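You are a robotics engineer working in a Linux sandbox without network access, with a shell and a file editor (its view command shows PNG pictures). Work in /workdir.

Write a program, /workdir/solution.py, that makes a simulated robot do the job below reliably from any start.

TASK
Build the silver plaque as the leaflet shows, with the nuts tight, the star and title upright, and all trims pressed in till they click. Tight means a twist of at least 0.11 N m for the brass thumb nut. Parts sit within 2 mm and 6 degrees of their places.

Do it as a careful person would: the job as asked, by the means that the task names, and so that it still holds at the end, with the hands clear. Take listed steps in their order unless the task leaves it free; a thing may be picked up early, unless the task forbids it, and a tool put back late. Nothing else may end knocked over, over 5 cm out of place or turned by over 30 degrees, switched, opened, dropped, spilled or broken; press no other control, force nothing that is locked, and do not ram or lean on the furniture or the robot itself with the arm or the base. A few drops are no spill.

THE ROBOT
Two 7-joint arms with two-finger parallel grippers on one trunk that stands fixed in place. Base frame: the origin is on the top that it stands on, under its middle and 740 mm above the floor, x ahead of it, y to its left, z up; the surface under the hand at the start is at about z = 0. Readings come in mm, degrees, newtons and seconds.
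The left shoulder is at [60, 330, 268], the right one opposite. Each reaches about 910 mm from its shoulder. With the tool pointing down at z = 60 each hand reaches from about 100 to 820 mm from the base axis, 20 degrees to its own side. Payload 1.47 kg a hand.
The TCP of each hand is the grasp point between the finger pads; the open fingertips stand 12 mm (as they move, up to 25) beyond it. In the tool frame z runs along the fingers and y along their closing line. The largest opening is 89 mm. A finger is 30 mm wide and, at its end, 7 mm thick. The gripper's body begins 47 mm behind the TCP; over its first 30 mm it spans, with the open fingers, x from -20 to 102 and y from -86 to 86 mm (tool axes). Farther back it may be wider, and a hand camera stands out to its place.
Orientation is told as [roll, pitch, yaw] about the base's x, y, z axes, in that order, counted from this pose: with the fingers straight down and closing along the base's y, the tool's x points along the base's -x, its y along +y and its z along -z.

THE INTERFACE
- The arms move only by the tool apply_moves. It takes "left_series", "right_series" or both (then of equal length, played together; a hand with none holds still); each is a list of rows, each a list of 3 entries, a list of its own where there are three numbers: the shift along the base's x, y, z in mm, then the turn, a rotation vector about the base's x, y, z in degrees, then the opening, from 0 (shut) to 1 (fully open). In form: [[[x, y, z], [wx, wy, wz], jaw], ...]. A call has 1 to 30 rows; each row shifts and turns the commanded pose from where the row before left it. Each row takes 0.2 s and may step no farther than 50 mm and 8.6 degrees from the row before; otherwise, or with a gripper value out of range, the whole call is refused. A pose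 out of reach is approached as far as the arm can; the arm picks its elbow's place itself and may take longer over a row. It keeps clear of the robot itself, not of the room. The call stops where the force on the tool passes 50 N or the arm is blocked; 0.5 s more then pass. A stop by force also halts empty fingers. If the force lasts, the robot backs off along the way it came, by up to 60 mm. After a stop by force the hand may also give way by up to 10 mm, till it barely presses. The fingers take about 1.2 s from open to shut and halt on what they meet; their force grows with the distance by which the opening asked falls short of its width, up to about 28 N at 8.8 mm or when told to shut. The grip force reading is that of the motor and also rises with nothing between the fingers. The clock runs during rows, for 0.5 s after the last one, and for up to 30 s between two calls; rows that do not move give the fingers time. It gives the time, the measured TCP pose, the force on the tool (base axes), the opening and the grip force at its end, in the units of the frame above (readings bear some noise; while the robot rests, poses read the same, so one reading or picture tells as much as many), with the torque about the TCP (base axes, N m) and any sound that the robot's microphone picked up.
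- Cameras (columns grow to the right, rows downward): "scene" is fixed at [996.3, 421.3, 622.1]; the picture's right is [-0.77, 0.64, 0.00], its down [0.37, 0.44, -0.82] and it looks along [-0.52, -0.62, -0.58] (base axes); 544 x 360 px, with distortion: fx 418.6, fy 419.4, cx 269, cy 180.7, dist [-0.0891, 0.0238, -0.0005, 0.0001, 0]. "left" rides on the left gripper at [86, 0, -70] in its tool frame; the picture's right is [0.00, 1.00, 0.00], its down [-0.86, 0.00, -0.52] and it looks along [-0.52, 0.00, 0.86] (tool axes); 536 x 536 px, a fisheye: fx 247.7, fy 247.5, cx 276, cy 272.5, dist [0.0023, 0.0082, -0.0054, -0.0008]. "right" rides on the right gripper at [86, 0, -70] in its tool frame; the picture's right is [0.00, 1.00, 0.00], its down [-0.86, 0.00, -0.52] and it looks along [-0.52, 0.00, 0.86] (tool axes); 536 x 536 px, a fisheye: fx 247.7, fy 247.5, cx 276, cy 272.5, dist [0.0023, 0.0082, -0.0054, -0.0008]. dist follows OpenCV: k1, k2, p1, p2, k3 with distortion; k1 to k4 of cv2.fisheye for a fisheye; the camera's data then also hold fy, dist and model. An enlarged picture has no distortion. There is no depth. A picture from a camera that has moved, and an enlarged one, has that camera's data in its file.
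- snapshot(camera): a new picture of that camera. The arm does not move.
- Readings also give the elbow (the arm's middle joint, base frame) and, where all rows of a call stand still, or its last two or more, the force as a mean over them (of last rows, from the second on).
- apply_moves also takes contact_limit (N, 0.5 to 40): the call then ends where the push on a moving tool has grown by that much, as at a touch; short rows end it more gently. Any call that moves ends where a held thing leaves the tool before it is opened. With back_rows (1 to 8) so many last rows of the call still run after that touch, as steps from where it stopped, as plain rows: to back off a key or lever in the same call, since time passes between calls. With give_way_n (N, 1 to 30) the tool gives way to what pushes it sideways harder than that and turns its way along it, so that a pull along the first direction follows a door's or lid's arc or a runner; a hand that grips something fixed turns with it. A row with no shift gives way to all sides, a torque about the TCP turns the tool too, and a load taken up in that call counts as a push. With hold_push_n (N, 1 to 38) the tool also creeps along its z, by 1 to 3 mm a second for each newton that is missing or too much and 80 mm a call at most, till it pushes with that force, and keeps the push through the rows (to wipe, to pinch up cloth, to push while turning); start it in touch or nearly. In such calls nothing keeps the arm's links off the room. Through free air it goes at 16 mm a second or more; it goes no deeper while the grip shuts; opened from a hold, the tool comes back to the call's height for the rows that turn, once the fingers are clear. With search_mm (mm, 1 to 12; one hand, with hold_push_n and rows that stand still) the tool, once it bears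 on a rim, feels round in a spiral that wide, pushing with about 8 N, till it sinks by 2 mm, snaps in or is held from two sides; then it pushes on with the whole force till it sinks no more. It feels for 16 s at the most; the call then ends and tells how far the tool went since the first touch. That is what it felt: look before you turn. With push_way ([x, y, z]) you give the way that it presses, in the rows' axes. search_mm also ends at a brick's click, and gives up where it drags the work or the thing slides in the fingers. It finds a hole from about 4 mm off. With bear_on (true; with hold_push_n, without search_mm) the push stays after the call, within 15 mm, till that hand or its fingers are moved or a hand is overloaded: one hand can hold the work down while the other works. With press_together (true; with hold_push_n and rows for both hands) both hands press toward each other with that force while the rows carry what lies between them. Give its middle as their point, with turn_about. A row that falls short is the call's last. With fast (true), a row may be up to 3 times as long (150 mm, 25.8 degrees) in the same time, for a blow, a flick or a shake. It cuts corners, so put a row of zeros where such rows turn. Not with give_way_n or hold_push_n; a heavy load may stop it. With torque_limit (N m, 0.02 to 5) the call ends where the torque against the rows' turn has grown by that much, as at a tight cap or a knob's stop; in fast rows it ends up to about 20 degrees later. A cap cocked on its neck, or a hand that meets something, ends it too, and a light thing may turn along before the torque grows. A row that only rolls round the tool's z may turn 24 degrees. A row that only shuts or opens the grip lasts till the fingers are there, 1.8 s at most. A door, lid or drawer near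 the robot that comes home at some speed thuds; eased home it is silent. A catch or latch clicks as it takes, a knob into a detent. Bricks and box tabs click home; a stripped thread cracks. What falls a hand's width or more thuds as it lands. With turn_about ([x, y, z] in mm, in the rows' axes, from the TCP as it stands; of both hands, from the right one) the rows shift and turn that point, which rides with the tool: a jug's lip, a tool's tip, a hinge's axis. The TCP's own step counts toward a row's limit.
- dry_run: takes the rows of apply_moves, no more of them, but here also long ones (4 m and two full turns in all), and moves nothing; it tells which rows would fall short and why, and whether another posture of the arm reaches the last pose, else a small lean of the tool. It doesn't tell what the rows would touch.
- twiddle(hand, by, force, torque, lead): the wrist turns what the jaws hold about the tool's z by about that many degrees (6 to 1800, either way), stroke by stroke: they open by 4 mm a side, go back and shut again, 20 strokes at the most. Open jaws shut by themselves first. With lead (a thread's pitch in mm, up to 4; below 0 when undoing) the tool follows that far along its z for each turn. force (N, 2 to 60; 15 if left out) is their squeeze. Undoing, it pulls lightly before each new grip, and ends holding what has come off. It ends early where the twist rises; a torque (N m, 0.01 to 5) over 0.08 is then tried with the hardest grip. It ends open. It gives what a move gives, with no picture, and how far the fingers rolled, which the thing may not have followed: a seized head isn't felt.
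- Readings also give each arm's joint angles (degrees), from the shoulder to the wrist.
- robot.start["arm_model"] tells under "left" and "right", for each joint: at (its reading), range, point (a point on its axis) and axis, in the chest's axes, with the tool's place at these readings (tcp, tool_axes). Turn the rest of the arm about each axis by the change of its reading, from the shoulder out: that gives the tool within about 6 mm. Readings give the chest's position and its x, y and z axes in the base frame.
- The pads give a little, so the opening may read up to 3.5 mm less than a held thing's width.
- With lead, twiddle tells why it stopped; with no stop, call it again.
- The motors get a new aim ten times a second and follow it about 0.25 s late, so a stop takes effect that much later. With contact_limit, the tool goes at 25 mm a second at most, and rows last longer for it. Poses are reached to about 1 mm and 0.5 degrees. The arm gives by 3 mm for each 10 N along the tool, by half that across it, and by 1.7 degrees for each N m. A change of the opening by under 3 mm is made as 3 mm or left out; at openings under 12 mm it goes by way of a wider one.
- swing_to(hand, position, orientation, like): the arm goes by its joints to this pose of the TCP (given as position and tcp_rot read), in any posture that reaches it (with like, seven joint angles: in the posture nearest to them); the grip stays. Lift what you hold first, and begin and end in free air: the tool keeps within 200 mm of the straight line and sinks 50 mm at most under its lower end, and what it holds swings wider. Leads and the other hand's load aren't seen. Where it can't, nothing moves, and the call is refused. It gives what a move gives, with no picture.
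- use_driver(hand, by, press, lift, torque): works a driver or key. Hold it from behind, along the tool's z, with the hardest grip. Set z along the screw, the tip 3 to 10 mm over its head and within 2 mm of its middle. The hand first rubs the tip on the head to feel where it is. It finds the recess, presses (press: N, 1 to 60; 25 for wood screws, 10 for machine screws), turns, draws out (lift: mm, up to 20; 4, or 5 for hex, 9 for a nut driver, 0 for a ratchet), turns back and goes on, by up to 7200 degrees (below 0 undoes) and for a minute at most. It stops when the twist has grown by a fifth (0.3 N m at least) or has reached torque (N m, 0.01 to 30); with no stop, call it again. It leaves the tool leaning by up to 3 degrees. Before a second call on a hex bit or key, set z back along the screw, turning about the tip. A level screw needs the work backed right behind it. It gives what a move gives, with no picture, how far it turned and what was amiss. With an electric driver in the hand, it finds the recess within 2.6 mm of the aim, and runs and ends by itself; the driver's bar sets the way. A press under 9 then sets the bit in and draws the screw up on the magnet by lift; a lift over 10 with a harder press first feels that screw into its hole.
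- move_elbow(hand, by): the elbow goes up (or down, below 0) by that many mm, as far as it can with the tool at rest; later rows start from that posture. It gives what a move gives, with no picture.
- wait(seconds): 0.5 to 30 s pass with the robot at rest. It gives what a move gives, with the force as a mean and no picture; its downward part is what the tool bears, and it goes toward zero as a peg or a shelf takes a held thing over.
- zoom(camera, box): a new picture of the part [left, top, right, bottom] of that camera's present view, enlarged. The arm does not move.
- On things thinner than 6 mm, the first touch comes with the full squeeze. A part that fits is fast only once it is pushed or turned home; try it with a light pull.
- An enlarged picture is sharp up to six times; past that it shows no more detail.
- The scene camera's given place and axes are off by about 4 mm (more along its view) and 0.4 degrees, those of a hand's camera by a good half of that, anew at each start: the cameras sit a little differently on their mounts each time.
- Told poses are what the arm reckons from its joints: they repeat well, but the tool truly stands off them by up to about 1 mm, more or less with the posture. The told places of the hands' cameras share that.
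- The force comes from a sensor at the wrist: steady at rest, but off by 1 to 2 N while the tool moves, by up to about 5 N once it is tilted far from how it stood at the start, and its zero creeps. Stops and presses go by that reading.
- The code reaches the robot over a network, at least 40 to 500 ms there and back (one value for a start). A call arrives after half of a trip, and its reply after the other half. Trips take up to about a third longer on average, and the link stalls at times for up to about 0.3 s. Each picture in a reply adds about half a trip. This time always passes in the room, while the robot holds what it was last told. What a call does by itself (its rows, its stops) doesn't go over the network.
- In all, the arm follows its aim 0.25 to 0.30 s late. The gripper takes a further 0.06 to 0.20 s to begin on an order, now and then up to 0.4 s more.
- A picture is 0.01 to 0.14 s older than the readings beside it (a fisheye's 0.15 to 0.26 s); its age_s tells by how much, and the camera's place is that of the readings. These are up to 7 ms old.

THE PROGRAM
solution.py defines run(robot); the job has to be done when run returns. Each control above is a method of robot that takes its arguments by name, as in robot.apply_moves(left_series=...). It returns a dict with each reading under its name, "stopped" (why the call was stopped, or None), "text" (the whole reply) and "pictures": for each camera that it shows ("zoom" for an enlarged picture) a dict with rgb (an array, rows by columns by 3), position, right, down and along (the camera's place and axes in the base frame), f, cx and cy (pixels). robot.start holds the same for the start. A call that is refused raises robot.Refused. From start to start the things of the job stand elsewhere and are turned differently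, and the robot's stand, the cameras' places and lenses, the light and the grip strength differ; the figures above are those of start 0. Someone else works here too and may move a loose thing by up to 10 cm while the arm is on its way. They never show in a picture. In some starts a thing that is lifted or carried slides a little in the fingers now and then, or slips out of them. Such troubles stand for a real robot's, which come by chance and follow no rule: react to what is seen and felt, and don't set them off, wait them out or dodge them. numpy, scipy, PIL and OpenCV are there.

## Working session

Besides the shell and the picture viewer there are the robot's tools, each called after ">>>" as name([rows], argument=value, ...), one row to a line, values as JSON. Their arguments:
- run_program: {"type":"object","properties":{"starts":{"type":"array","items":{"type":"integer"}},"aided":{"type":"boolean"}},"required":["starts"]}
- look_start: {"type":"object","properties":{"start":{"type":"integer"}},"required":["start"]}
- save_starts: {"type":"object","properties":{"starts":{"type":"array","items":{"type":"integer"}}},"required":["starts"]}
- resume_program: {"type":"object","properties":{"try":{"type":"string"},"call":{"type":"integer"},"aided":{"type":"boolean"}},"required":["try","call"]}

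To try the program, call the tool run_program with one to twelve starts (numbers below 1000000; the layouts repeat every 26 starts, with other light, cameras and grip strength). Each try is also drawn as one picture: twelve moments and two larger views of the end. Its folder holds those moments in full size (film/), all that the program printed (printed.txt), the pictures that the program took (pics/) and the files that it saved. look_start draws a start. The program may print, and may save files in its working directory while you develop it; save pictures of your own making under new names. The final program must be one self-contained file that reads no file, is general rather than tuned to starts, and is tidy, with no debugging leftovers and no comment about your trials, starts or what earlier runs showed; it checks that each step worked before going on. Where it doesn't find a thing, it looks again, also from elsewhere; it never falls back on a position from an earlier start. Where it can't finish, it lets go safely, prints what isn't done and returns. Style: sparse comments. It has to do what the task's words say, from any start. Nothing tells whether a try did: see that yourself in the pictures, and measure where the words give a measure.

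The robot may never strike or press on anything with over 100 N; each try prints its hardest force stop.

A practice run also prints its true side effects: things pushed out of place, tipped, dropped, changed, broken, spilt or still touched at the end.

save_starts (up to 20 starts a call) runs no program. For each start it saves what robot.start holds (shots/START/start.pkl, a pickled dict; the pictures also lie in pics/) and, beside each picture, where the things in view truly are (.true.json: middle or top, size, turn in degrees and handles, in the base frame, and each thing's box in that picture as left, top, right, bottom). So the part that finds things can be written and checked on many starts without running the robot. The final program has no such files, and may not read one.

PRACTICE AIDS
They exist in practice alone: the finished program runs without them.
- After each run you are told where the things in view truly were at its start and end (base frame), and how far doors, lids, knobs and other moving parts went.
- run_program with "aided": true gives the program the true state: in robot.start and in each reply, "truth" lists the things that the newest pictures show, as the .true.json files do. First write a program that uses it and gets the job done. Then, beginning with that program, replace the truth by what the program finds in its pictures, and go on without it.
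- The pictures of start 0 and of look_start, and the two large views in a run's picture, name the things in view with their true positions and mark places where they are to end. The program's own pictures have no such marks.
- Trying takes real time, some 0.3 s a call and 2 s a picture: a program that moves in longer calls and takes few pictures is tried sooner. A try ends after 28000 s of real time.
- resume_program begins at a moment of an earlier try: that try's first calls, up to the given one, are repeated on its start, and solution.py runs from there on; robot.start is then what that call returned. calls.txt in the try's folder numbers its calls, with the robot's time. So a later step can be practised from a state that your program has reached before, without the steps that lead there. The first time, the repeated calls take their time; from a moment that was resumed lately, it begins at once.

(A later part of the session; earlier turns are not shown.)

```bash
cd /workdir; cat src/d_finding.py
```

```text
def ramp(value, low, high):
    return np.clip((value - low) / (high - low), 0, 1)


def disc(radius):
    return cv2.getStructuringElement(cv2.MORPH_ELLIPSE, (2 * int(radius) + 1,) * 2)


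def correlate(image, kernel):
    return cv2.filter2D(image.astype(np.float32), -1, kernel.astype(np.float32))


def white_of(rgb):
    """The camera's colour cast, from the brightest of the nearly grey pixels."""
    pixels = cv2.blur(rgb, (5, 5)).reshape(-1, 3)
    top = pixels.max(1)
    pixels = pixels[(top - pixels.min(1) < 0.22 * top) & (top < 245) & (top > 90)]
    if len(pixels) < 500:
        return np.ones(3, np.float32)
    white = np.median(pixels[pixels[:, 1] >= np.median(pixels[:, 1])], 0)
    return white / white.mean()


def evidence(rgb, colour, scale):
    """How much each pixel, at scale pixels per mm, looks like a part of that colour."""
    r, g, b = cv2.split(cv2.GaussianBlur(rgb, (0, 0), 0.8))
    top = np.maximum(np.maximum(r, g), b) + 15
    if colour == "gold":
        return ramp((np.minimum(1.15 * r, g) - b) / top, 0.17, 0.29)
    if colour == "red":
        return ramp((r - 1.3 * g + 0.3 * np.minimum(b, g + 20)) / top, 0.18, 0.32)
    if colour == "blue":
        return ramp((b - np.maximum(r, g)) / top, 0.10, 0.22)
    not_mat = ramp((g - r) / top, 0.17, 0.09)
    grey = not_mat * ramp((r - b) / top, 0.14, 0.07) * ramp((b - g) / top, 0.22, 0.14)
    around = spread(g, cv2.MORPH_CLOSE, 13 * scale)
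    darker = ramp(1 - g / (around + 1), 0.12, 0.28)
    alone = 1 - spread(not_mat * ramp(g / (around + 1), 0.7, 0.85), cv2.MORPH_OPEN, 11 * scale)
    return grey * np.maximum(darker, alone * ramp(g / np.percentile(g, 98), 0.95, 0.75))


def shade(rgb, colour):
    """How much each pixel looks like a wide face of that colour."""
    if colour in ("red", "blue"):
        return evidence(rgb, colour, 1.0)
    r, g, b = cv2.split(rgb)
    top = rgb.max(-1) + 15
    light = top / np.percentile(top, 97)
    if colour == "brown":
        return ramp((g - b) / top, 0.08, 0.16) * ramp((r - g) / top, 0.04, 0.1)
    if colour == "board":
        return ramp((r - g) / top, -0.06, 0.03) * ramp(light, 0.85, 0.6) * ramp((r - b) / top, 0.55, 0.4)
    grey = ramp(np.ptp(rgb, axis=-1) / top, 0.26, 0.16)
    return grey * {"black": ramp(light, 0.62, 0.42), "silver": ramp(light, 0.42, 0.62), "grey": 1.0}[colour]


def spread(image, operation, radius):
    """A morphological operation with a wide disc, worked out on a smaller picture."""
    shrink = max(1.0, radius / 16)
    small = cv2.resize(image, None, fx=1 / shrink, fy=1 / shrink, interpolation=cv2.INTER_AREA)
    return cv2.resize(cv2.morphologyEx(small, operation, disc(radius / shrink)), image.shape[::-1])


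class TopView:
    """A view laid out on the level z, with rows along x and columns along y."""

    def __init__(self, view, low, high, z, cell=0.6):
        self.low, self.z, self.cell = np.array(low[:2], float), z, cell
        x, y = np.meshgrid(*(np.arange(a, b, cell) for a, b in zip(low[:2], high[:2])), indexing="ij")
        self.points = np.dstack([x, y, np.full_like(x, z)])
        pixels = view.project(self.points)
        self.rgb = view.sample(pixels, view.blurred(0.4 * cell * view.scale(self.points.mean((0, 1)))) if cell > 1 else None)
        self.rgb[..., :3] /= view.mount.white
        self.shown = view.shows(pixels, 0)

    def stamp(self, outline, size):
        mask = np.zeros((2 * size + 1,) * 2, np.uint8)
        corners = ((outline[:, 1::-1] / self.cell + size) * 16).round().astype(np.int32)
        return cv2.fillPoly(mask, [corners], 1, shift=4).astype(np.float32)

    def matches(self, seen, outline, yaws, least):
        """Poses at which the outline is filled, and its surroundings are not, best first."""
        size, scores = int((norm(outline[:, :2]).max() + 7) / self.cell), []
        for yaw in yaws:
            inside = self.stamp(carry(flat(0, 0, 0, yaw), outline), size)
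            around = cv2.dilate(inside, disc(6 / self.cell)) - cv2.dilate(inside, disc(2.5 / self.cell))
            scores.append(correlate(seen * self.shown, inside / inside.sum() - 1.2 * around / around.sum()))
        return self.peaks(np.array(scores), yaws, least, 10)

    def outlines(self, loops, colour, period=360):
        """Poses at which edges run along the loops and the face between them has the colour, best first."""
        light = cv2.GaussianBlur(np.log(self.rgb + 20), (0, 0), 0.8)
        down, right = np.gradient(light, axis=(0, 1))
        slant = ((down + 1j * right) ** 2).sum(-1)
        slant = slant / (abs(slant) + 0.03 ** 2) * cv2.erode(self.shown.astype(np.uint8), disc(2))
        tint = shade(self.rgb, colour) * self.shown
        edge, size = Face(loops, self.cell), int(norm(loops[0][:, :2]).max() / self.cell) + 4
        yaws, scores = np.arange(0, period, 3 if size * self.cell > 100 else 5), []
        for yaw in yaws:
            at = flat(0, 0, 0, yaw)
            along = carry(at, edge.tangents)
            lines = np.zeros((2 * size + 1,) * 2, complex)
            cells = (carry(at, edge.points)[:, :2] / self.cell + size).round().astype(int)
            np.add.at(lines, tuple(cells.T), -(along[:, 0] + 1j * along[:, 1]) ** 2 / len(cells))
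            sharp = sum(correlate(part(slant), part(lines)) for part in (np.real, np.imag))
            face = abs(sum(self.stamp(carry(at, loop), size) * (-1) ** k for k, loop in enumerate(loops)))
            scores.append(sharp * (0.25 + correlate(tint, face / face.sum())))
        return self.peaks(np.array(scores), yaws, 0.3, 25)

    def peaks(self, scores, yaws, least, spacing):
        best, found = scores.max(0) * self.shown, []
        while len(found) < 12:
            at = np.unravel_index(best.argmax(), best.shape)
            if best[at] < least:
                break
            found.append((float(best[at]), flat(*self.points[at], yaws[scores[:, at[0], at[1]].argmax()])))
            best[norm(self.points - self.points[at]) < spacing] = 0
        return found

    def rim(self, at):
        """The share of the way round a small thing on which it has a sharp edge."""
        rays = np.array([heading(angle) for angle in range(0, 360, 15)])
        cells = ((at[:2, 3] + rays[:, None, :2] * np.arange(3.5, 12, self.cell)[:, None] - self.low) / self.cell)
        cells = cells.astype(np.float32)
        profile = cv2.remap(cv2.GaussianBlur(self.rgb, (0, 0), 0.8), cells[..., 1], cells[..., 0], cv2.INTER_LINEAR)
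        change = norm(profile[:, 3:] - profile[:, :-3]) / ((profile[:, 3:] + profile[:, :-3]).mean(-1) + 40)
        return float(np.mean(ramp(change.max(1), 0.08, 0.2)))

    def small_parts(self):
        """(kind, score, pose) of all that looks like a small part."""
        seen = {colour: evidence(self.rgb, colour, 1 / self.cell) for colour in ("gold", "red", "blue", "black")}
        found = []
        for kind in KINDS:
            yaws = np.arange(0, kind.period or 1, 9)
            for score, at in self.matches(seen[kind.colour], kind.outline, yaws, 0.66 if kind.period else 0.45):
                score *= self.rim(at) if kind is COLLAR else 1
                if score > 0.42:
                    found.append((kind, score, at))
                    corners = (carry(at, kind.outline)[:, 1::-1] - self.low[::-1]) / self.cell
                    for image in seen.values():
                        cv2.fillPoly(image, [corners.round().astype(np.int32)], 0)
        return found


def board_edge(profile, steps):
    """Favours the change from brown to green on the way out."""
    greenness = 200 * (profile[..., 1] - profile[..., 0]) / (profile.mean(-1) + 20)
    change = np.maximum(np.gradient(greenness, axis=1), 0)
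    return change, change


def dark_line(profile, steps):
    """Favours a thin line that is darker than both its sides."""
    light = np.log(profile[..., :2].mean(-1) + 20)
    stride = max(1, int(round(5 / (steps[1] - steps[0]))))
    padded = np.pad(light, ((0, 0), (stride, stride)), "edge")
    depth = 40 * np.maximum(np.minimum(padded[:, :-2 * stride], padded[:, 2 * stride:]) - light, 0)
    return -light, depth


def tinted(view, colour, place):
    """The view with a fourth layer that tells where the colour is."""
    out = copy.copy(view)
    out.rgb = np.dstack([view.rgb, evidence(view.rgb / view.mount.white, colour, float(view.scale(place)))])
    out.blurs = {}
    return out


def tinted_edge(profile, steps):
    """Favours edges with the part's colour inside and without it outside."""
    change = norm(np.gradient(profile[..., :3], axis=1)) * 150 / (profile[..., :3].mean(-1) + 40)
    stride = max(1, int(round(3 / (steps[1] - steps[0]))))
    tint = np.pad(profile[..., 3], ((0, 0), (stride, stride)), "edge")
    inside, outside = tint[:, :-2 * stride], tint[:, 2 * stride:]
    return change, np.minimum(change, 8 + change / 4) * (0.1 + inside * (1.25 - outside))


def crossing(eyes, points):
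    """The point nearest to the lines of sight."""
    rays = (points - eyes) / norm(points - eyes)[:, None]
    across = np.eye(3) - rays[:, :, None] * rays[:, None]
    return np.linalg.solve(across.sum(0) + 1e-4 * np.eye(3), np.einsum("nij,nj->i", across, eyes) + 1e-4 * points[0])


def coverage(views, kind, at):
    """How well the part's colour fills its figure in the tinted views, and ends there; a gem's pin is white."""
    scores = []
    for view in views:
        def figure(pieces):
            mask = np.zeros(view.rgb.shape[:2], np.uint8)
            for piece in pieces:
                cv2.fillConvexPoly(mask, cv2.convexHull(view.project(carry(at, piece)).round().astype(np.int32)), 1)
            return mask

        body, tint = figure(kind.solid.pieces), view.rgb[..., 3]
        near = cv2.distanceTransform(1 - body, cv2.DIST_L2, 3) < 2 * view.scale(at[:3, 3])
        if kind in GEMS and carry(inverse(at), view.place)[2] < 0:
            body[figure([kind.foot]) > 0] = 0
        near &= view.hidden == 0
        scores.append((tint * body)[near].sum() / (np.maximum(tint, body)[near].sum() + 1))
    return float(np.mean(scores))


def read_title(views, at):
    """The title's pose by its border line, turned so that its x is the lettering's up, and how clearly it reads."""
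    at, quality = fit(views, TITLE_BORDER, at, (2, 2, 2, 8, 5, 4), (2, 1.3, 0.8, 0.8), dark_line)
    up, along = np.meshgrid(np.arange(-0.7, 2.2, 0.15), np.arange(0.0, 8.0, 0.15))
    bare = np.dstack([up, along, np.full_like(up, 8)])
    # The upper half of the two Ls holds far less ink than the place opposite to it.
    ink = np.zeros(2)
    for view in views:
        for k, side in enumerate((1, -1)):
            light = view.sample(view.project(carry(at, bare * (side, side, 1))))[..., :2].mean(-1)
            ink[k] += np.mean(1 - light / cv2.dilate(light, disc(9)).clip(1))
    sureness = (ink[1] - ink[0]) / (ink.sum() + 0.05 * len(views))
    return at @ flat(0, 0, 0, 180 * (sureness < 0)), quality * ramp(abs(sureness), 0.03, 0.12)


def locate(views, kind, rough):
    """The pose of the small part near rough, however it lies, and how well it fits."""
    views = [tinted(view, kind.colour, rough) for view in views]
    sights = []
    for view in views:
        top = TopView(view, rough - 45, rough + 45, rough[2])
        found = top.matches(top.rgb[..., 3], kind.outline, np.arange(0, kind.period or 1, 6), 0.25)
        if found:
            sights.append((view.place, max(found, key=lambda f: f[0] - norm(f[1][:3, 3] - rough) / 50)[1]))
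    if len(sights) < 2:
        return None, 0.0
    middle = crossing(np.array([eye for eye, _ in sights]), np.array([at[:3, 3] for _, at in sights]))
    level, loose = sights[1][1][:3, :3], (4, 4, 4, 15, 15, 8)

    def tried(axes, spreads, reaches):
        return fit(views, kind.solid, pose(middle - axes @ kind.middle, axes), spreads, reaches, tinted_edge)

    def judged(at, quality):
        return at, (quality + coverage(views, kind, at)) / 2

    flips = [level, turn((180, 0, 0))] if kind in GEMS else [level]
    best = max((judged(*tried(axes, (4, 4, 4, 0, 0, 8 * bool(kind.period)), (4, 2, 1, 1))) for axes in flips),
               key=lambda t: t[1])
    tilts = {STAR: (15,), TITLE: (30,), COLLAR: (30, 60, 90)}.get(kind, (35, 90, 135))
    tries = [tried(turn(tilt * heading(way)) @ level, loose, (3, 2)) for tilt in tilts for way in range(0, 360, 45)]
    tries = [judged(*fit(views, kind.solid, at, loose, (2, 1, 1), tinted_edge))
             for at, _ in sorted(tries, key=lambda t: -t[1])[:5] + [best]]
    free = max(tries, key=lambda t: t[1])
    if free[1] > best[1] + 0.025 and 5 < tilt_of(free[0]) < 165:
        best = free
    if kind is TITLE:
        return read_title(views, best[0])
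    at = best[0] @ pose(UP * 8, turn((180, 0, 0))) if kind is COLLAR and tilt_of(best[0]) > 90 else best[0]
    if not kind.period:
        at = pose(at[:3, 3], turn(UP * bearing(at[:3, 2])) @ turn((0, tilt_of(at), 0)))
    return at, best[1]
```

```bash
cd /workdir; for f in dev/log.py dev/dbg.py dev/st15.py dev/e9.py dev/e10.py dev/e11.py dev/e12.py build.sh mont.py; do echo "=== $f"; cat $f; done
```

```text
=== dev/log.py


# ---- dev only ----
import pickle as _pickle, time as _time
np.set_printoptions(precision=2, suppress=True, linewidth=170)
def p6(a): return np.r_[a[:3,3], turn_of(a[:3,:3])]
def truth(r, name): return [t for t in r['truth'] if name in t['name']]
_N=[0]
def keep(view, name):
    _N[0]+=1; n=f'{_N[0]:03d}_{name}'
    cv2.imwrite(n+'.png', view.rgb[..., 2::-1].astype(np.uint8))
    _pickle.dump(dict(lens=view.lens, told=view.told, fix=view.mount.fix, white=view.mount.white, hidden=None if view.hidden is None else cv2.imencode('.png',view.hidden)[1], tool=view.tool), open(n+'.view','wb')); return view
def log(*a): print(*a, file=open('log.txt','a'), flush=True)
def state(arm, tag=''):
    l=arm.rig.reading; h=arm.side
    log(tag, h[0], l['time_s'], l[h+'_position'], l[h+'_tcp_rot'], 'F', l[h+'_ft_force'], 'T', l[h+'_ft_torque'], 'gap', l[h+'_finger_gap'], l[h+'_finger_force'], [t[:150 if 'as much as was asked' not in t else 60] for t in l['text'].split('\n') if t and not t.startswith(('left_','right_','chest','time_s','left joints','right joints'))])
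def eye(P,yaw,z): return pose((P[0],P[1],z)-tool_axes(yaw)@[86,0,0],tool_axes(yaw))
def around(shape,at,m=8):
    lo,hi=shape.points.min(0)-[m,m,0],shape.points.max(0)+[m,m,0]
    return carry(at,box(*[np.linspace(a,b,3) for a,b in zip(lo,hi)]))
class Resumed:
    def __init__(s,robot):
        s.r=robot; pics={c:robot.snapshot(camera=c)['pictures'][c] for c in ('left','right')}
        s.start=dict(robot.wait(seconds=0.5)); s.start['pictures']=pics
    def __getattr__(s,n): return getattr(s.r,n)
=== dev/dbg.py
import sys; sys.path.insert(0,'/workdir'); sys.path.insert(0,'/workdir/dev')
from sol import *
import pickle, glob, json
from vis import load, loadj
from mont import mont
np.set_printoptions(precision=2, suppress=True, linewidth=160)
def V(path, mount): return View(load(path), mount)
def overlay(view, items, k=1, crop=None):
    im = cv2.resize(view.rgb[..., 2::-1].astype(np.uint8), None, fx=k, fy=k, interpolation=cv2.INTER_CUBIC)
    allp=[]
    for (shape, at), col in zip(items, [(0,255,255),(255,0,255),(0,0,255),(255,255,0)]*9):
        p, t = shape.contour(carry(inverse(at), view.place)); u = (view.project(carry(at, p)) + .5) * k - .5; allp.append(u)
        for q in u:
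            if abs(q).max()<1e4: cv2.circle(im, tuple(int(round(v*8)) for v in q), 5, col, -1, cv2.LINE_AA, 3)
    if crop:
        u=np.concatenate(allp); c=(u.min(0)+u.max(0))/2; r=(u.max(0)-u.min(0)).max()/2*crop
        im=cv2.getRectSubPix(im,(int(2*r),int(2*r)),tuple(map(float,c)))
    return im
def p6(a): return np.r_[a[:3,3], turn_of(a[:3,:3])]
def show(ims, cols=3, size=500): mont('/workdir/v/a.png', ims, cols, size)
def rect(hx,hy,c=0,cx=0,cy=0,z=0):
    p=[(hx,hy-c),(hx-c,hy),(-hx+c,hy),(-hx,hy-c),(-hx,-hy+c),(-hx+c,-hy),(hx-c,-hy),(hx,-hy+c)] if c else [(hx,hy),(-hx,hy),(-hx,-hy),(hx,-hy)]
    return np.array([(x+cx,y+cy,z) for x,y in p],float)
def rectify(view, at, x0,x1,y0,y1,z=0,res=0.1,grid=5):
    X,Y=np.meshgrid(np.arange(x0,x1,res),np.arange(y1,y0,-res))
    im=cv2.remap(view.rgb,*view.project(carry(at,np.stack([X,Y,X*0+z],-1))).astype(np.float32).transpose(2,0,1),cv2.INTER_CUBIC)
    im=np.clip(im,0,255).astype(np.uint8)[...,::-1].copy()
    if grid:
        for x in np.arange(np.ceil(x0/grid)*grid,x1,grid):
            for y in np.arange(np.ceil(y0/grid)*grid,y1,grid):
                cv2.circle(im,(int(round((x-x0)/res)),int(round((y1-y)/res))),2 if (x%(2*grid)==0 and y%(2*grid)==0) else 1,(0,255,255) if x or y else (0,0,255),-1)
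    return im
def LV(path, mount=None):
    d=pickle.load(open(path.replace('.png','').replace('.view','')+'.view','rb')); v=View.__new__(View)
    v.rgb=cv2.imread(path.replace('.png','').replace('.view','')+'.png')[...,::-1].astype(np.float32); v.lens=d['lens']; v.told=d['told']; v.tool=d['tool']
    v.hidden=None if d['hidden'] is None else cv2.imdecode(d['hidden'],0)
    if mount is None: mount=Mount(); mount.fix=d['fix']; mount.white=d.get('white',mount.white)
    v.mount=mount; v.blurs={}; return v
def rundir(i): return f'/workdir/runs/005_start{i}' if i<2 else f'/workdir/runs/006_start{i}' if i<14 else f'/workdir/runs/007_start{i}'

import sol
BYNAME={k.name:k for k in sol.KINDS}
def captures(run):
    found,white=pickle.load(open(run+'/found.pkl','rb'))
    for n,(k,s,a) in enumerate(found):
        vs=[LV(f) for f in sorted(glob.glob(f'{run}/*_p{n:02d}_*.view'))]
        for v in vs: v.mount.white=white
        yield n,BYNAME[k],a,vs
=== dev/st15.py

ST=dict(parts=[('collar', [[1.0, 0.0, 0.0, 397.75372], [0.0, 1.0, 0.0, 133.63214], [0.0, 0.0, 1.0, 6.20391], [0.0, 0.0, 0.0, 1.0]]), ('star', [[0.56712, -0.82363, 0.0, 388.13546], [0.82363, 0.56712, 0.0, 193.40929], [0.0, 0.0, 1.0, 5.87832], [0.0, 0.0, 0.0, 1.0]]), ('blue gem', [[1.0, 0.0, 0.0, 507.62281], [0.0, 1.0, 0.0, 58.22191], [0.0, 0.0, 1.0, 4.70961], [0.0, 0.0, 0.0, 1.0]]), ('blue gem', [[1.0, 0.0, 0.0, 360.69738], [0.0, 1.0, 0.0, 98.6846], [0.0, 0.0, 1.0, 10.3913], [0.0, 0.0, 0.0, 1.0]]), ('collar', [[1.0, 0.0, 0.0, 574.56876], [0.0, 1.0, 0.0, 140.16172], [0.0, 0.0, 1.0, 5.96232], [0.0, 0.0, 0.0, 1.0]]), ('nut', [[1.0, 0.0, 0.0, 578.4695], [0.0, 1.0, 0.0, 64.63091], [0.0, 0.0, 1.0, 0.30787], [0.0, 0.0, 0.0, 1.0]]), ('nut', [[0.95201, 0.29439, 0.08374, 496.47953], [-0.08692, -0.00228, 0.99621, 309.21458], [0.29347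, -0.95568, 0.02342, 8.29214], [0.0, 0.0, 0.0, 1.0]]), ('red gem', [[1.0, 0.0, 0.0, 619.27598], [0.0, 1.0, 0.0, 248.42155], [0.0, 0.0, 1.0, 4.52325], [0.0, 0.0, 0.0, 1.0]]), ('nut', [[1.0, 0.0, 0.0, 511.33753], [0.0, 1.0, 0.0, 219.98724], [0.0, 0.0, 1.0, 6.06026], [0.0, 0.0, 0.0, 1.0]]), ('title', [[-0.61124, -0.79145, 0.0, 400.97999], [0.79145, -0.61124, 0.0, 261.62396], [0.0, 0.0, 1.0, 10.96923], [0.0, 0.0, 0.0, 1.0]]), ('nut', [[1.0, 0.0, 0.0, 467.17984], [0.0, 1.0, 0.0, 110.14317], [0.0, 0.0, 1.0, 5.62728], [0.0, 0.0, 0.0, 1.0]]), ('collar', [[1.0, 0.0, 0.0, 619.20497], [0.0, 1.0, 0.0, 110.99309], [0.0, 0.0, 1.0, 0.13041], [0.0, 0.0, 0.0, 1.0]]), ('collar', [[1.0, 0.0, 0.0, 535.71082], [0.0, 1.0, 0.0, 292.17265], [0.0, 0.0, 1.0, 5.82934], [0.0, 0.0, 0.0, 1.0]])],P=[[-1.0, -0.00099, 0.0, 419.49998], [0.00099, -1.0, 0.0, -34.72457], [0.0, 0.0, 1.0, 0.0], [0.0, 0.0, 0.0, 1.0]],top=46.227090820899164,fix=[[0.999995, -0.001729, 0.002564, -1.107193], [0.001725, 0.999998, 0.001324, 1.345035], [-0.002566, -0.001319, 0.999996, 2.082206], [0.0, 0.0, 0.0, 1.0]],white=[0.9761990904808044, 0.9854470491409302, 1.0383540391921997])

KINDS={k.name:k for k in (COLLAR,NUT,RED_GEM,BLUE_GEM,TITLE,STAR)}
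def resumed(robot):
    rig=Rig(Resumed(robot)); L=rig.left; L.mount.fix=np.array(ST['fix']); L.mount.white=np.array(ST['white'],np.float32)
    return rig,L,np.array(ST['P']),ST['top'],[(KINDS[n],np.array(a)) for n,a in ST['parts']]
def near_yaw(arm,yaw,place,period=180):
    m=arm.middle(place); return m+wrap(yaw-m,period)
def silver(L,P,top,yaw):
    f=CARD_FACES['silver']; at=P@flat(0,0,top-5); L.go(eye(P[:3,3],yaw,160))
    a,q=fit([keep(L.look(around(f,at)),'silver')],f,at,(3,3,.1,.02,.02,2),(3,2,1,1)); log('silver',p6(a),q); return flat(*a[:2,3],0,yaw_of(a))
def inhand(L,k,held):
    c=carry(L.at@held,k.middle); v=keep(L.look(c+box((-28,28),(-28,28),(0,))),'held')
    a,q=fit([tinted(v,k.colour,c)],k.solid,v.tool@held,(1.5,1.5,.5,1,1,1),(3,2,1,1),tinted_edge); new=inverse(v.tool)@a; log('held',p6(held),p6(new),q); return new
=== dev/e9.py
def run(robot):
    rig=Rig(Resumed(robot)); R=rig.right; L=rig.left
    P=flat(417.5,-35.1,0,180); f=CARD_FACES['silver']; at=P@flat(0,0,41); c=P[:3,3]
    R.go(shifted(R.at,UP*60),pose((400,-520,300),tool_axes(-90)))
    L.mount.white=white_of(L.look().rgb); L.opening=40; vs=[]
    for g in [eye(c,90,160),pose((c[0],c[1],180),tool_axes(90)),pose((c[0],c[1],180),tool_axes(180)),pose((c[0],c[1],180),tool_axes(260)),eye(c,260,160)]:
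        L.go(g); vs.append(keep(L.look(around(f,at)),'cal'))
    at,q=calibrate(vs,f,at,(9,9,1,.1,.1,3),(6,4,2,1,1)); log('cal',p6(at),q,p6(L.mount.fix)); P=flat(*at[:2,3],0,yaw_of(at)); top=at[2,3]+5
    found=[]
    for x,y in [(400,150),(560,150),(560,330),(400,330)]:
        c=np.array([x,P[1,3]+y,10]); L.go(pose((x,c[1],230),tool_axes(180)))
        v=keep(L.look(c+box((-100,0,100),(-110,0,110),(0,))),'tile')
        for k,s,a in TopView(v,(max(c[0]-120,305),c[1]-130),c+(120,130,0),10).small_parts():
            l=carry(inverse(P),a[:3,3])
            if abs(l[0])>85 or abs(l[1])>63: found.append((k,s,a))
    out=[]
    for k,s,a in sorted(found,key=lambda f:-f[1]):
        if all(apart(a,b)>12 for _,_,b in out): out.append((k,s,a))
    parts=[]; yaws=[90,180,270]
    for n,(k,s,a) in enumerate(out):
        r=22 if not k.period else 36; vs=[]
        for yaw in yaws:
            L.go(pose((*a[:2,3],100),tool_axes(yaw))); vs.append(keep(L.look(a[:3,3]+box((-r,r),(-r,r),(0,))),f'p{n:02d}_'+k.name.replace(' ','')))
        yaws.reverse(); b,q=locate(vs,k,a[:3,3]); log(k.name,round(s,2),p6(b),round(tilt_of(b)),round(q,2)); parts.append((k.name,b))
    _pickle.dump((parts,P,top,L.mount.fix,L.mount.white),open('state.pkl','wb'))
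    L.go(pose((450,150,200),tool_axes(180)))
=== dev/e10.py
def run(robot):
    rig,L,P,top,parts=resumed(robot)
    for (k,a),corner in zip([p for p in parts if p[0] is COLLAR],CORNERS):
        w=15.8; G=pose(a[:3,3]+UP*(2+tip_reach(w)),tool_axes(180))
        L.go(pose((*G[:2,3],120),G[:3,:3]),shifted(G,UP*12),opening=w+10); L.go(G,step=4); state(L,'at')
        L.grip(w-4); state(L,'grip'); held=inverse(L.at)@a; held[1,3]=0
        L.go(shifted(G,UP*10),step=5); L.go(pose((*G[:2,3],130),G[:3,:3])); state(L,'lift')
        S=P@flat(*corner,top); S=pose(S[:3,3],(G@held)[:3,:3])
        L.go(shifted(S@inverse(held),UP*50)); new=inhand(L,k,held)
        S=S@inverse(held); dz=POST_TOP-top
        L.go(shifted(S,UP*(dz+10))); L.go(shifted(S,UP*(dz+2)),step=4); state(L,'hover'); log('  off',*L.off(L.aim,held[:3,3]))
        keep(L.look(carry(L.at,held[:3,3])+box((-28,28),(-28,28),(0,))),'hover')
        met=L.feel(shifted(S,UP*(dz-5))); state(L,'in')
        if not met: met=L.feel(shifted(S,UP*0.5),3,2); state(L,'down')
        log('  z off',L.at[2,3]-S[2,3])
        L.grip(w+6); L.go(shifted(L.at,UP*25),step=6); keep(L.look(carry(P,(*corner,top))+box((-28,28),(-28,28),(0,))),'after')
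        L.go(pose((*S[:2,3],130),S[:3,:3]))
    P=silver(L,P,top,180)
    for n,((k,a),corner) in enumerate(zip([p for p in parts if p[0] is NUT and tilt_of(p[1])<5],CORNERS)):
        w=17.8; G=pose(a[:3,3]+UP*(3+tip_reach(w)),tool_axes(180))
        L.go(pose((*G[:2,3],120),G[:3,:3]),shifted(G,UP*18),opening=w+10); L.go(G,step=4); state(L,'at')
        L.grip(w-4); state(L,'grip'); held=inverse(L.at)@a; held[1,3]=0
        L.go(shifted(G,UP*10),step=5); L.go(pose((*G[:2,3],130),G[:3,:3])); state(L,'lift')
        S=P@flat(*corner,POST_TOP); S=pose(S[:3,3],(G@held)[:3,:3])
        L.go(shifted(S@inverse(held),UP*40)); new=inhand(L,k,held)
        S=S@inverse(held)
        L.go(shifted(S,UP*10)); L.go(shifted(S,UP*2),step=4); state(L,'hover'); log('  off',*L.off(L.aim,held[:3,3]))
        keep(L.look(carry(L.at,held[:3,3])+box((-28,28),(-28,28),(0,))),'hover')
        met=L.feel(shifted(S,-UP*8),3,1); state(L,'in'); log('  z off',L.at[2,3]-S[2,3])
        for i in range(3):
            r=rig.call('twiddle',hand='left',by=1800,force=15,torque=0.13,lead=1.0); state(L,'twiddle'); log(r['text']); L.aim=L.at; L.opening=L.gap
            keep(L.look(carry(P,(*corner,top+12))+box((-28,28),(-28,28),(0,))),'tw')
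            if 'torque' in r['text'].split('left_position')[0] : break
        L.go(shifted(L.at,UP*25),step=6); L.go(pose((*S[:2,3],140),tool_axes(180)))
        P=silver(L,P,top,180)
        break
=== dev/e11.py
def run(robot):
    rig,L,P,top,parts=resumed(robot); state(L,'start')
    axis=L.at[:3,3].copy(); w=17.8; z=axis[2]
    rows=lambda n,a: [L.row(by=(0,0,a))]*n
    for i in range(16):
        L.grip(w+6); L.go(pose((*axis[:2],z),tool_axes(255))); 
        L.opening=w-4
        st=L.play([L.row()]+rows(9,-23.3),hold_push_n=4,torque_limit=0.1); state(L,f'stroke{i}'); z=L.at[2,3]-(0 if i else 0)
        if st: log(rig.reading['text']); break
    rig.call('wait',seconds=1); state(L,'wait')
    keep(L.look(carry(L.at,(0,0,25))+box((-28,28),(-28,28),(0,))),'tw')
    L.grip(w+6); L.go(shifted(L.at,UP*30),step=6); silver(L,P,top,180)
    L.go(pose((*axis[:2],z+30),tool_axes(255))); L.go(pose((*axis[:2],z),tool_axes(255)),step=5)
    L.grip(0)
    for i in range(14):
        st=L.play(rows(3,-2)+[L.row()],hold_push_n=4); state(L,f'slow{i}')
    L.grip(w+6); L.go(shifted(L.at,UP*30),step=6); silver(L,P,top,180)
=== dev/e12.py
def relook(L,k,a):
    r=22 if not k.period else 36; vs=[]
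    for yaw in (90,180,260):
        L.go(pose((*a[:2,3],100),tool_axes(yaw))); vs.append(keep(L.look(a[:3,3]+box((-r,r),(-r,r),(0,))),'p_'+k.name.replace(' ','')))
    b,q=locate(vs,k,carry(a,k.middle)); log(k.name,p6(b),round(tilt_of(b)),round(q,2)); return b
def pick(L,k,a,w,up,yaw,off=0):
    G=pose(a[:3,3]+UP*(up+tip_reach(w))+tool_axes(yaw)@[off,0,0],tool_axes(yaw))
    L.go(pose((*G[:2,3],110),G[:3,:3]),shifted(G,UP*18),opening=w+8); L.go(G,step=4); state(L,'at')
    L.grip(w-9); state(L,'grip'); held=inverse(L.at)@a; held[1,3]=0
    L.go(shifted(G,UP*10),step=5); L.go(pose((*G[:2,3],130),G[:3,:3])); state(L,'lift'); return held
def close(L,name): return keep(L.look(carry(L.at,(0,0,27))+box((-32,32),(-32,32),(0,))),name)
def run(robot):
    t0=_time.time(); rig,L,P,top,parts=resumed(robot); P=silver(L,P,top,180)
    nuts=[p for p in parts if p[0] is NUT and tilt_of(p[1])<5][1:]
    for n,((k,a),corner) in enumerate(zip(nuts,CORNERS[1:])):
        a=relook(L,k,a); w=17.8; held=pick(L,k,a,w,4,90)
        S=P@flat(*corner,POST_TOP); S=pose(S[:3,3],tool_axes(250)@held[:3,:3])
        L.go(shifted(S@inverse(held),UP*40)); held=inhand(L,k,held); S=pose(S[:3,3]-tool_axes(250)@held[:3,3],tool_axes(250))
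        L.go(shifted(S,UP*10)); L.go(shifted(S,UP*2),step=4); L.settle(held[:3,3]); state(L,'hover'); log('  off',*L.off(L.aim,held[:3,3]))
        met=L.feel(shifted(S,-UP*8),3,1); state(L,'in'); log('  z off',L.at[2,3]-S[2,3],L.read('joint angles'))
        axis=(P@flat(*corner,0))[:3,3]; z=L.at[2,3]; turned=0
        for i in range(16):
            L.opening=w-(4,9)[n]
            st=L.play([L.row()]+[L.row(by=(0,0,-23))]*9,hold_push_n=3,torque_limit=(0.1,0.15)[n]); state(L,f'stroke{i}')
            if st: break
            turned+=207; L.opening=w+6; G=pose((*axis[:2],z-turned/360),tool_axes(43))
            L.play([L.row()]+L.rows([G,pose(G[:3,3],tool_axes(250))]),pose(G[:3,3],tool_axes(250)))
        for i in range(2): rig.call('wait',seconds=0.5); state(L,'wait')
        close(L,'tw')
        L.grip(w+6); z=L.at[2,3]; L.go(pose((*axis[:2],z),tool_axes(250))); state(L,'zero'); L.grip(0)
        for i in range(10):
            st=L.play([L.row(by=(0,0,-2))]*8,hold_push_n=5,torque_limit=0.16); state(L,f'slow{i}')
            if st and i>2: break
        L.grip(w+6); state(L,'zero'); L.go(shifted(L.at,UP*30),step=6); P=silver(L,P,top,180); log('real',_time.time()-t0)
    get=lambda kind:[a for k,a in parts if k is kind]
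    for k,a,target,w,up,ty,off in [(TITLE,get(TITLE)[0],(-45,0),17,1.5,90,0),(RED_GEM,get(RED_GEM)[0],(-24,0),13.8,1.5,180,-6),(BLUE_GEM,get(BLUE_GEM)[0],(-24,22),13.8,1.5,135,-8),(STAR,get(STAR)[0],(19,0),39.4,2,90,0)]:
        a=relook(L,k,a)
        yaw=near_yaw(L,yaw_of(a)+90,a[:3,3],k.period) if k.period else 90 if k is BLUE_GEM else 180
        if k is STAR: a2=a@flat(2.1,0,0)
        held=pick(L,k,a if k is not STAR else a2,w,up,yaw,-off)
        if k is STAR: held=held@flat(-2.1,0,0)
        S=P@flat(*target,top if k is not STAR else SHOULDER); A=tool_axes(ty)
        L.go(pose(S[:3,3]+UP*40-A@held[:3,3],A)); held=inhand(L,k,held)
        if k.period: A=turn(UP*wrap(yaw_of(P)-yaw_of(A@held[:3,:3]),k.period))@A
        S=pose(S[:3,3]-A@held[:3,3],A)
        L.go(shifted(S,UP*16)); L.go(shifted(S,UP*8),step=4); L.settle(held[:3,3]); state(L,'hover'); log('  off',*L.off(L.aim,held[:3,3])); close(L,'hover')
        L.feel(shifted(S,-UP*2),2,1); state(L,'in'); log('  z off',L.at[2,3]-S[2,3]); close(L,'in')
        for F in (8,15,25,36):
            L.play([L.row()]*8,hold_push_n=F); state(L,f'push{F}'); log('  z off',L.at[2,3]-S[2,3])
        close(L,'pushed')
        L.grip(w+4); L.go(shifted(L.at,UP*25),step=6); close(L,'after')
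        L.grip(0); T=pose(carry(P,(*target,(top if k is not STAR else SHOULDER)+k.height+tip_reach(0))),tool_axes(90 if k is TITLE else 180))
        L.go(shifted(T,UP*25),shifted(T,UP*6)); L.feel(shifted(T,-UP*3),2,1); state(L,'top'); log('  z off',L.at[2,3]-T[2,3])
        L.play([L.row()]*12,hold_push_n=38); state(L,'press'); log('  z off',L.at[2,3]-T[2,3])
        L.go(shifted(T,UP*6)); L.feel(shifted(T,-UP*3),2,1); state(L,'top'); log('  z off',L.at[2,3]-T[2,3])
        L.go(shifted(T,UP*40)); P=silver(L,P,top,180); log('real',_time.time()-t0)
=== build.sh
#!/bin/bash
# usage: build.sh [dev entry files...]
cd /workdir; cat src/*.py "$@" > solution.py; cat src/*.py > dev/sol.py; python3 -m py_compile solution.py && wc -l solution.py
=== mont.py
import sys,cv2,numpy as np
def mont(out, files, cols=3, size=None):
    g=[]
    for f in files:
        im=cv2.imread(f) if isinstance(f,str) else f
        if im is None: continue
        if size: im=cv2.resize(im,(size,int(round(im.shape[0]*size/im.shape[1]))),interpolation=cv2.INTER_AREA if size<im.shape[1] else cv2.INTER_CUBIC)
        if isinstance(f,str): cv2.putText(im,f.split('/')[-1][:-4],(3,14),0,0.5,(0,255,255),1)
        g.append(im)
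    H=max(i.shape[0] for i in g); W=max(i.shape[1] for i in g)
    rows=(len(g)+cols-1)//cols
    o=np.zeros((rows*H,cols*W,3),np.uint8)
    for k,i in enumerate(g): o[k//cols*H:k//cols*H+i.shape[0],k%cols*W:k%cols*W+i.shape[1]]=i
    cv2.imwrite(out,o)
if __name__=='__main__':
    cols=int(sys.argv[1]); size=int(sys.argv[2]); mont('/workdir/v/a.png',sys.argv[3:],cols,size or None)
```

```bash
cd /workdir; cat /tmp/t14.py; echo ======; cat /tmp/t15.py; echo ======; cat /tmp/t8.py; ls runs shots; cat dev/e8.py
```

```text
import sys,time; sys.path.insert(0,'/workdir/dev')
from dbg import *
for s in map(int,sys.argv[1:]):
    st=pickle.load(open(f'/workdir/shots/{s}/start.pkl','rb')); T={}
    for c in ('left','right','scene'):
        for t in json.load(open(f'/workdir/shots/{s}/pics/000_{c}.true.json'))['things']: T.setdefault(t['name'],t)
    vs={}
    for c in ('left','right'):
        m=Mount(); v=View(st['pictures'][c],m); m.white=white_of(v.rgb); v.tool=v.told@inverse(CAMERA); v.hide([carry(v.tool,b) for b in hand_boxes(89)]); vs[c]=v
    line=f'{s:2d}'; t0=time.time()
    def rep(found,c,yaw,period):
        if not found: return ' NONE'
        sc,a=found[0]; d=norm(a[:2,3]-c[:2]); e=wrap(yaw_of(a)-yaw,period)
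        return f' |{"!" if d>8 or abs(e)>5 else ""}{d:.0f},{e:.0f} {sc:.2f}/{found[1][0] if len(found)>1 else 0:.2f}'
    top=TopView(vs['right'],(290,-640),(670,150),19,2.0)
    for sh in SHEETS:
        t=T[sh.name if sh is MIRROR else sh.name.replace(' card',' window card')]
        line+=rep(top.outlines(sh.loops,sh.colour,90 if sh is MIRROR else 360),np.array(t['centre']),t['yaw']+90,90 if sh is MIRROR else 360)
    t=T['plaque back']
    for c in ('right','left'):
        top=TopView(vs[c],(290,-350),(670,300),16,2.0)
        line+=rep(top.outlines([oblong(170,126,0)],'board',180),np.array(t['centre']),t['yaw']+90,180)
    top=TopView(vs['left'],(290,-150),(700,600),7,2.0); f=top.outlines(TRAY_LOOPS,'silver')
    line+=rep(f,np.array(t['centre'])*[0,1,0]+[450,233,0],0,360)
    print(line,round(time.time()-t0,1),flush=True)
======
import sys,time; sys.path.insert(0,'/workdir/dev')
from dbg import *
ims=[]
for s in range(26):
    t=[t for t in json.load(open(f'/workdir/shots/{s}/pics/000_scene.true.json'))['things'] if 'plaque' in t['name']][0]
    v=V(rundir(s)+'/plaque',Mount()) if not glob.glob(rundir(s)+'/*_plaque.png') else V(glob.glob(rundir(s)+'/*_plaque.png')[0][:-4],Mount())
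    P,q=fit([v],BOARD_SOLID,flat(*t['centre'][:2],0,t['yaw']+90),(9,9,0,0,0,5),(10,6,3,2,1,1),board_edge)
    r=[fit([v],POST_FACE,P@flat(0,0,0,a),(.7,.7,0,0,0,0),(1.5,1,1))[1] for a in (0,180)]
    print(s,round(q,2),np.round(r,2),end=' | '); 
    if s<8: ims.append(overlay(v,[(POST_FACE,P),(POST_FACE,P@flat(0,0,0,180))],2,2.2))
show(ims,4,350)
======
import sys,time; sys.path.insert(0,'/workdir/dev')
from dbg import *
names=sys.argv[1].split(','); ims=[]
for s in sys.argv[2:]:
    for n,k,a,vs in captures(f'/workdir/runs/013_start{s}'):
        if not any(x in k.name for x in names): continue
        t=time.time(); b,q=locate(vs,k,a[:3,3]); 
        print(s,n,k.name,b[:3,3].round(1),'tilt',round(tilt_of(b)),'yaw',round(yaw_of(b)),'low',carry(b,k.points)[:,2].min().round(1),'q',round(q,2),'t',round(time.time()-t,1),flush=True)
        if tilt_of(b)>5 or k is TITLE:
            im=np.hstack([cv2.resize(overlay(v,[(k.solid,b)],1,1.6),(130,130)) for v in vs]); cv2.putText(im,f'{s}/{n} {tilt_of(b):.0f}',(2,12),0,0.45,(255,255,255),1); ims.append(im)
pickle.dump(ims,open(f'/tmp/ims{sys.argv[2]}.pkl','wb'))
runs:
003_start7
004_start5
005_start0
005_start1
006_start10
006_start11
006_start12
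006_start13
006_start2
006_start3
006_start4
006_start5
006_start6
006_start7
006_start8
006_start9
007_start14
007_start15
007_start16
007_start17
007_start18
007_start19
007_start20
007_start21
007_start22
007_start23
007_start24
007_start25
008_start14
009_start14
010_start15
011_start15
012_start15
013_start12
013_start17
013_start2
013_start23
013_start5
013_start9
014_start15
015_start15
016_start15
017_start15

shots:
0
1
10
11
12
13
14
15
16
17
18
19
2
20
21
22
23
24
25
3
4
5
6
7
8
9
def run(robot):
    rig=Rig(robot); T=robot.start; R=rig.right; L=rig.left
    pb=truth(T,'plaque')[0]; P=flat(*pb['centre'][:2],0,pb['yaw']+90)
    L.mount.white=white_of(View(T['pictures']['left'],L.mount).rgb)
    R.go(pose((400,-520,300),tool_axes(-90)))
    c=truth(T,'blue window')[0]['centre']; at=flat(c[0],c[1],14,180); f=CARD_FACES['blue']; vs=[]
    L.opening=30
    for g in [pose((c[0],c[1],150),tool_axes(y)) for y in (80,170,260)]+[eye(c,270,130)]:
        L.go(g); vs.append(keep(L.look(around(f,at)),'cal'))
    at,q=calibrate(vs,f,at,(9,9,.3,.1,.1,3),(6,4,2,1,1)); print('cal',p6(at),q,p6(L.mount.fix))
    found=[]
    for x,y in [(400,150),(560,150),(560,330),(400,330)]:
        c=np.array([x,P[1,3]+y,10]); L.go(pose((x,c[1],230),tool_axes(180)))
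        v=keep(L.look(c+box((-100,0,100),(-110,0,110),(0,))),'tile')
        for k,s,a in TopView(v,(max(c[0]-120,305),c[1]-130),c+(120,130,0),10).small_parts():
            l=carry(inverse(P),a[:3,3])
            if abs(l[0])>85 or abs(l[1])>63: found.append((k,s,a))
    out=[]
    for k,s,a in sorted(found,key=lambda f:-f[1]):
        if all(apart(a,b)>12 for _,_,b in out): out.append((k,s,a))
    yaws=[90,180,270]
    for n,(k,s,a) in enumerate(out):
        print(k.name,round(s,2),p6(a)); r=22 if not k.period else 36
        for yaw in yaws:
            L.go(pose((*a[:2,3],100),tool_axes(yaw))); v=L.look(a[:3,3]+box((-r,r),(-r,r),(0,))); keep(v,f'p{n:02d}_'+k.name.replace(' ',''))
        yaws.reverse()
    _pickle.dump(([(k.name,s,a) for k,s,a in out],L.mount.white),open('found.pkl','wb'))
```

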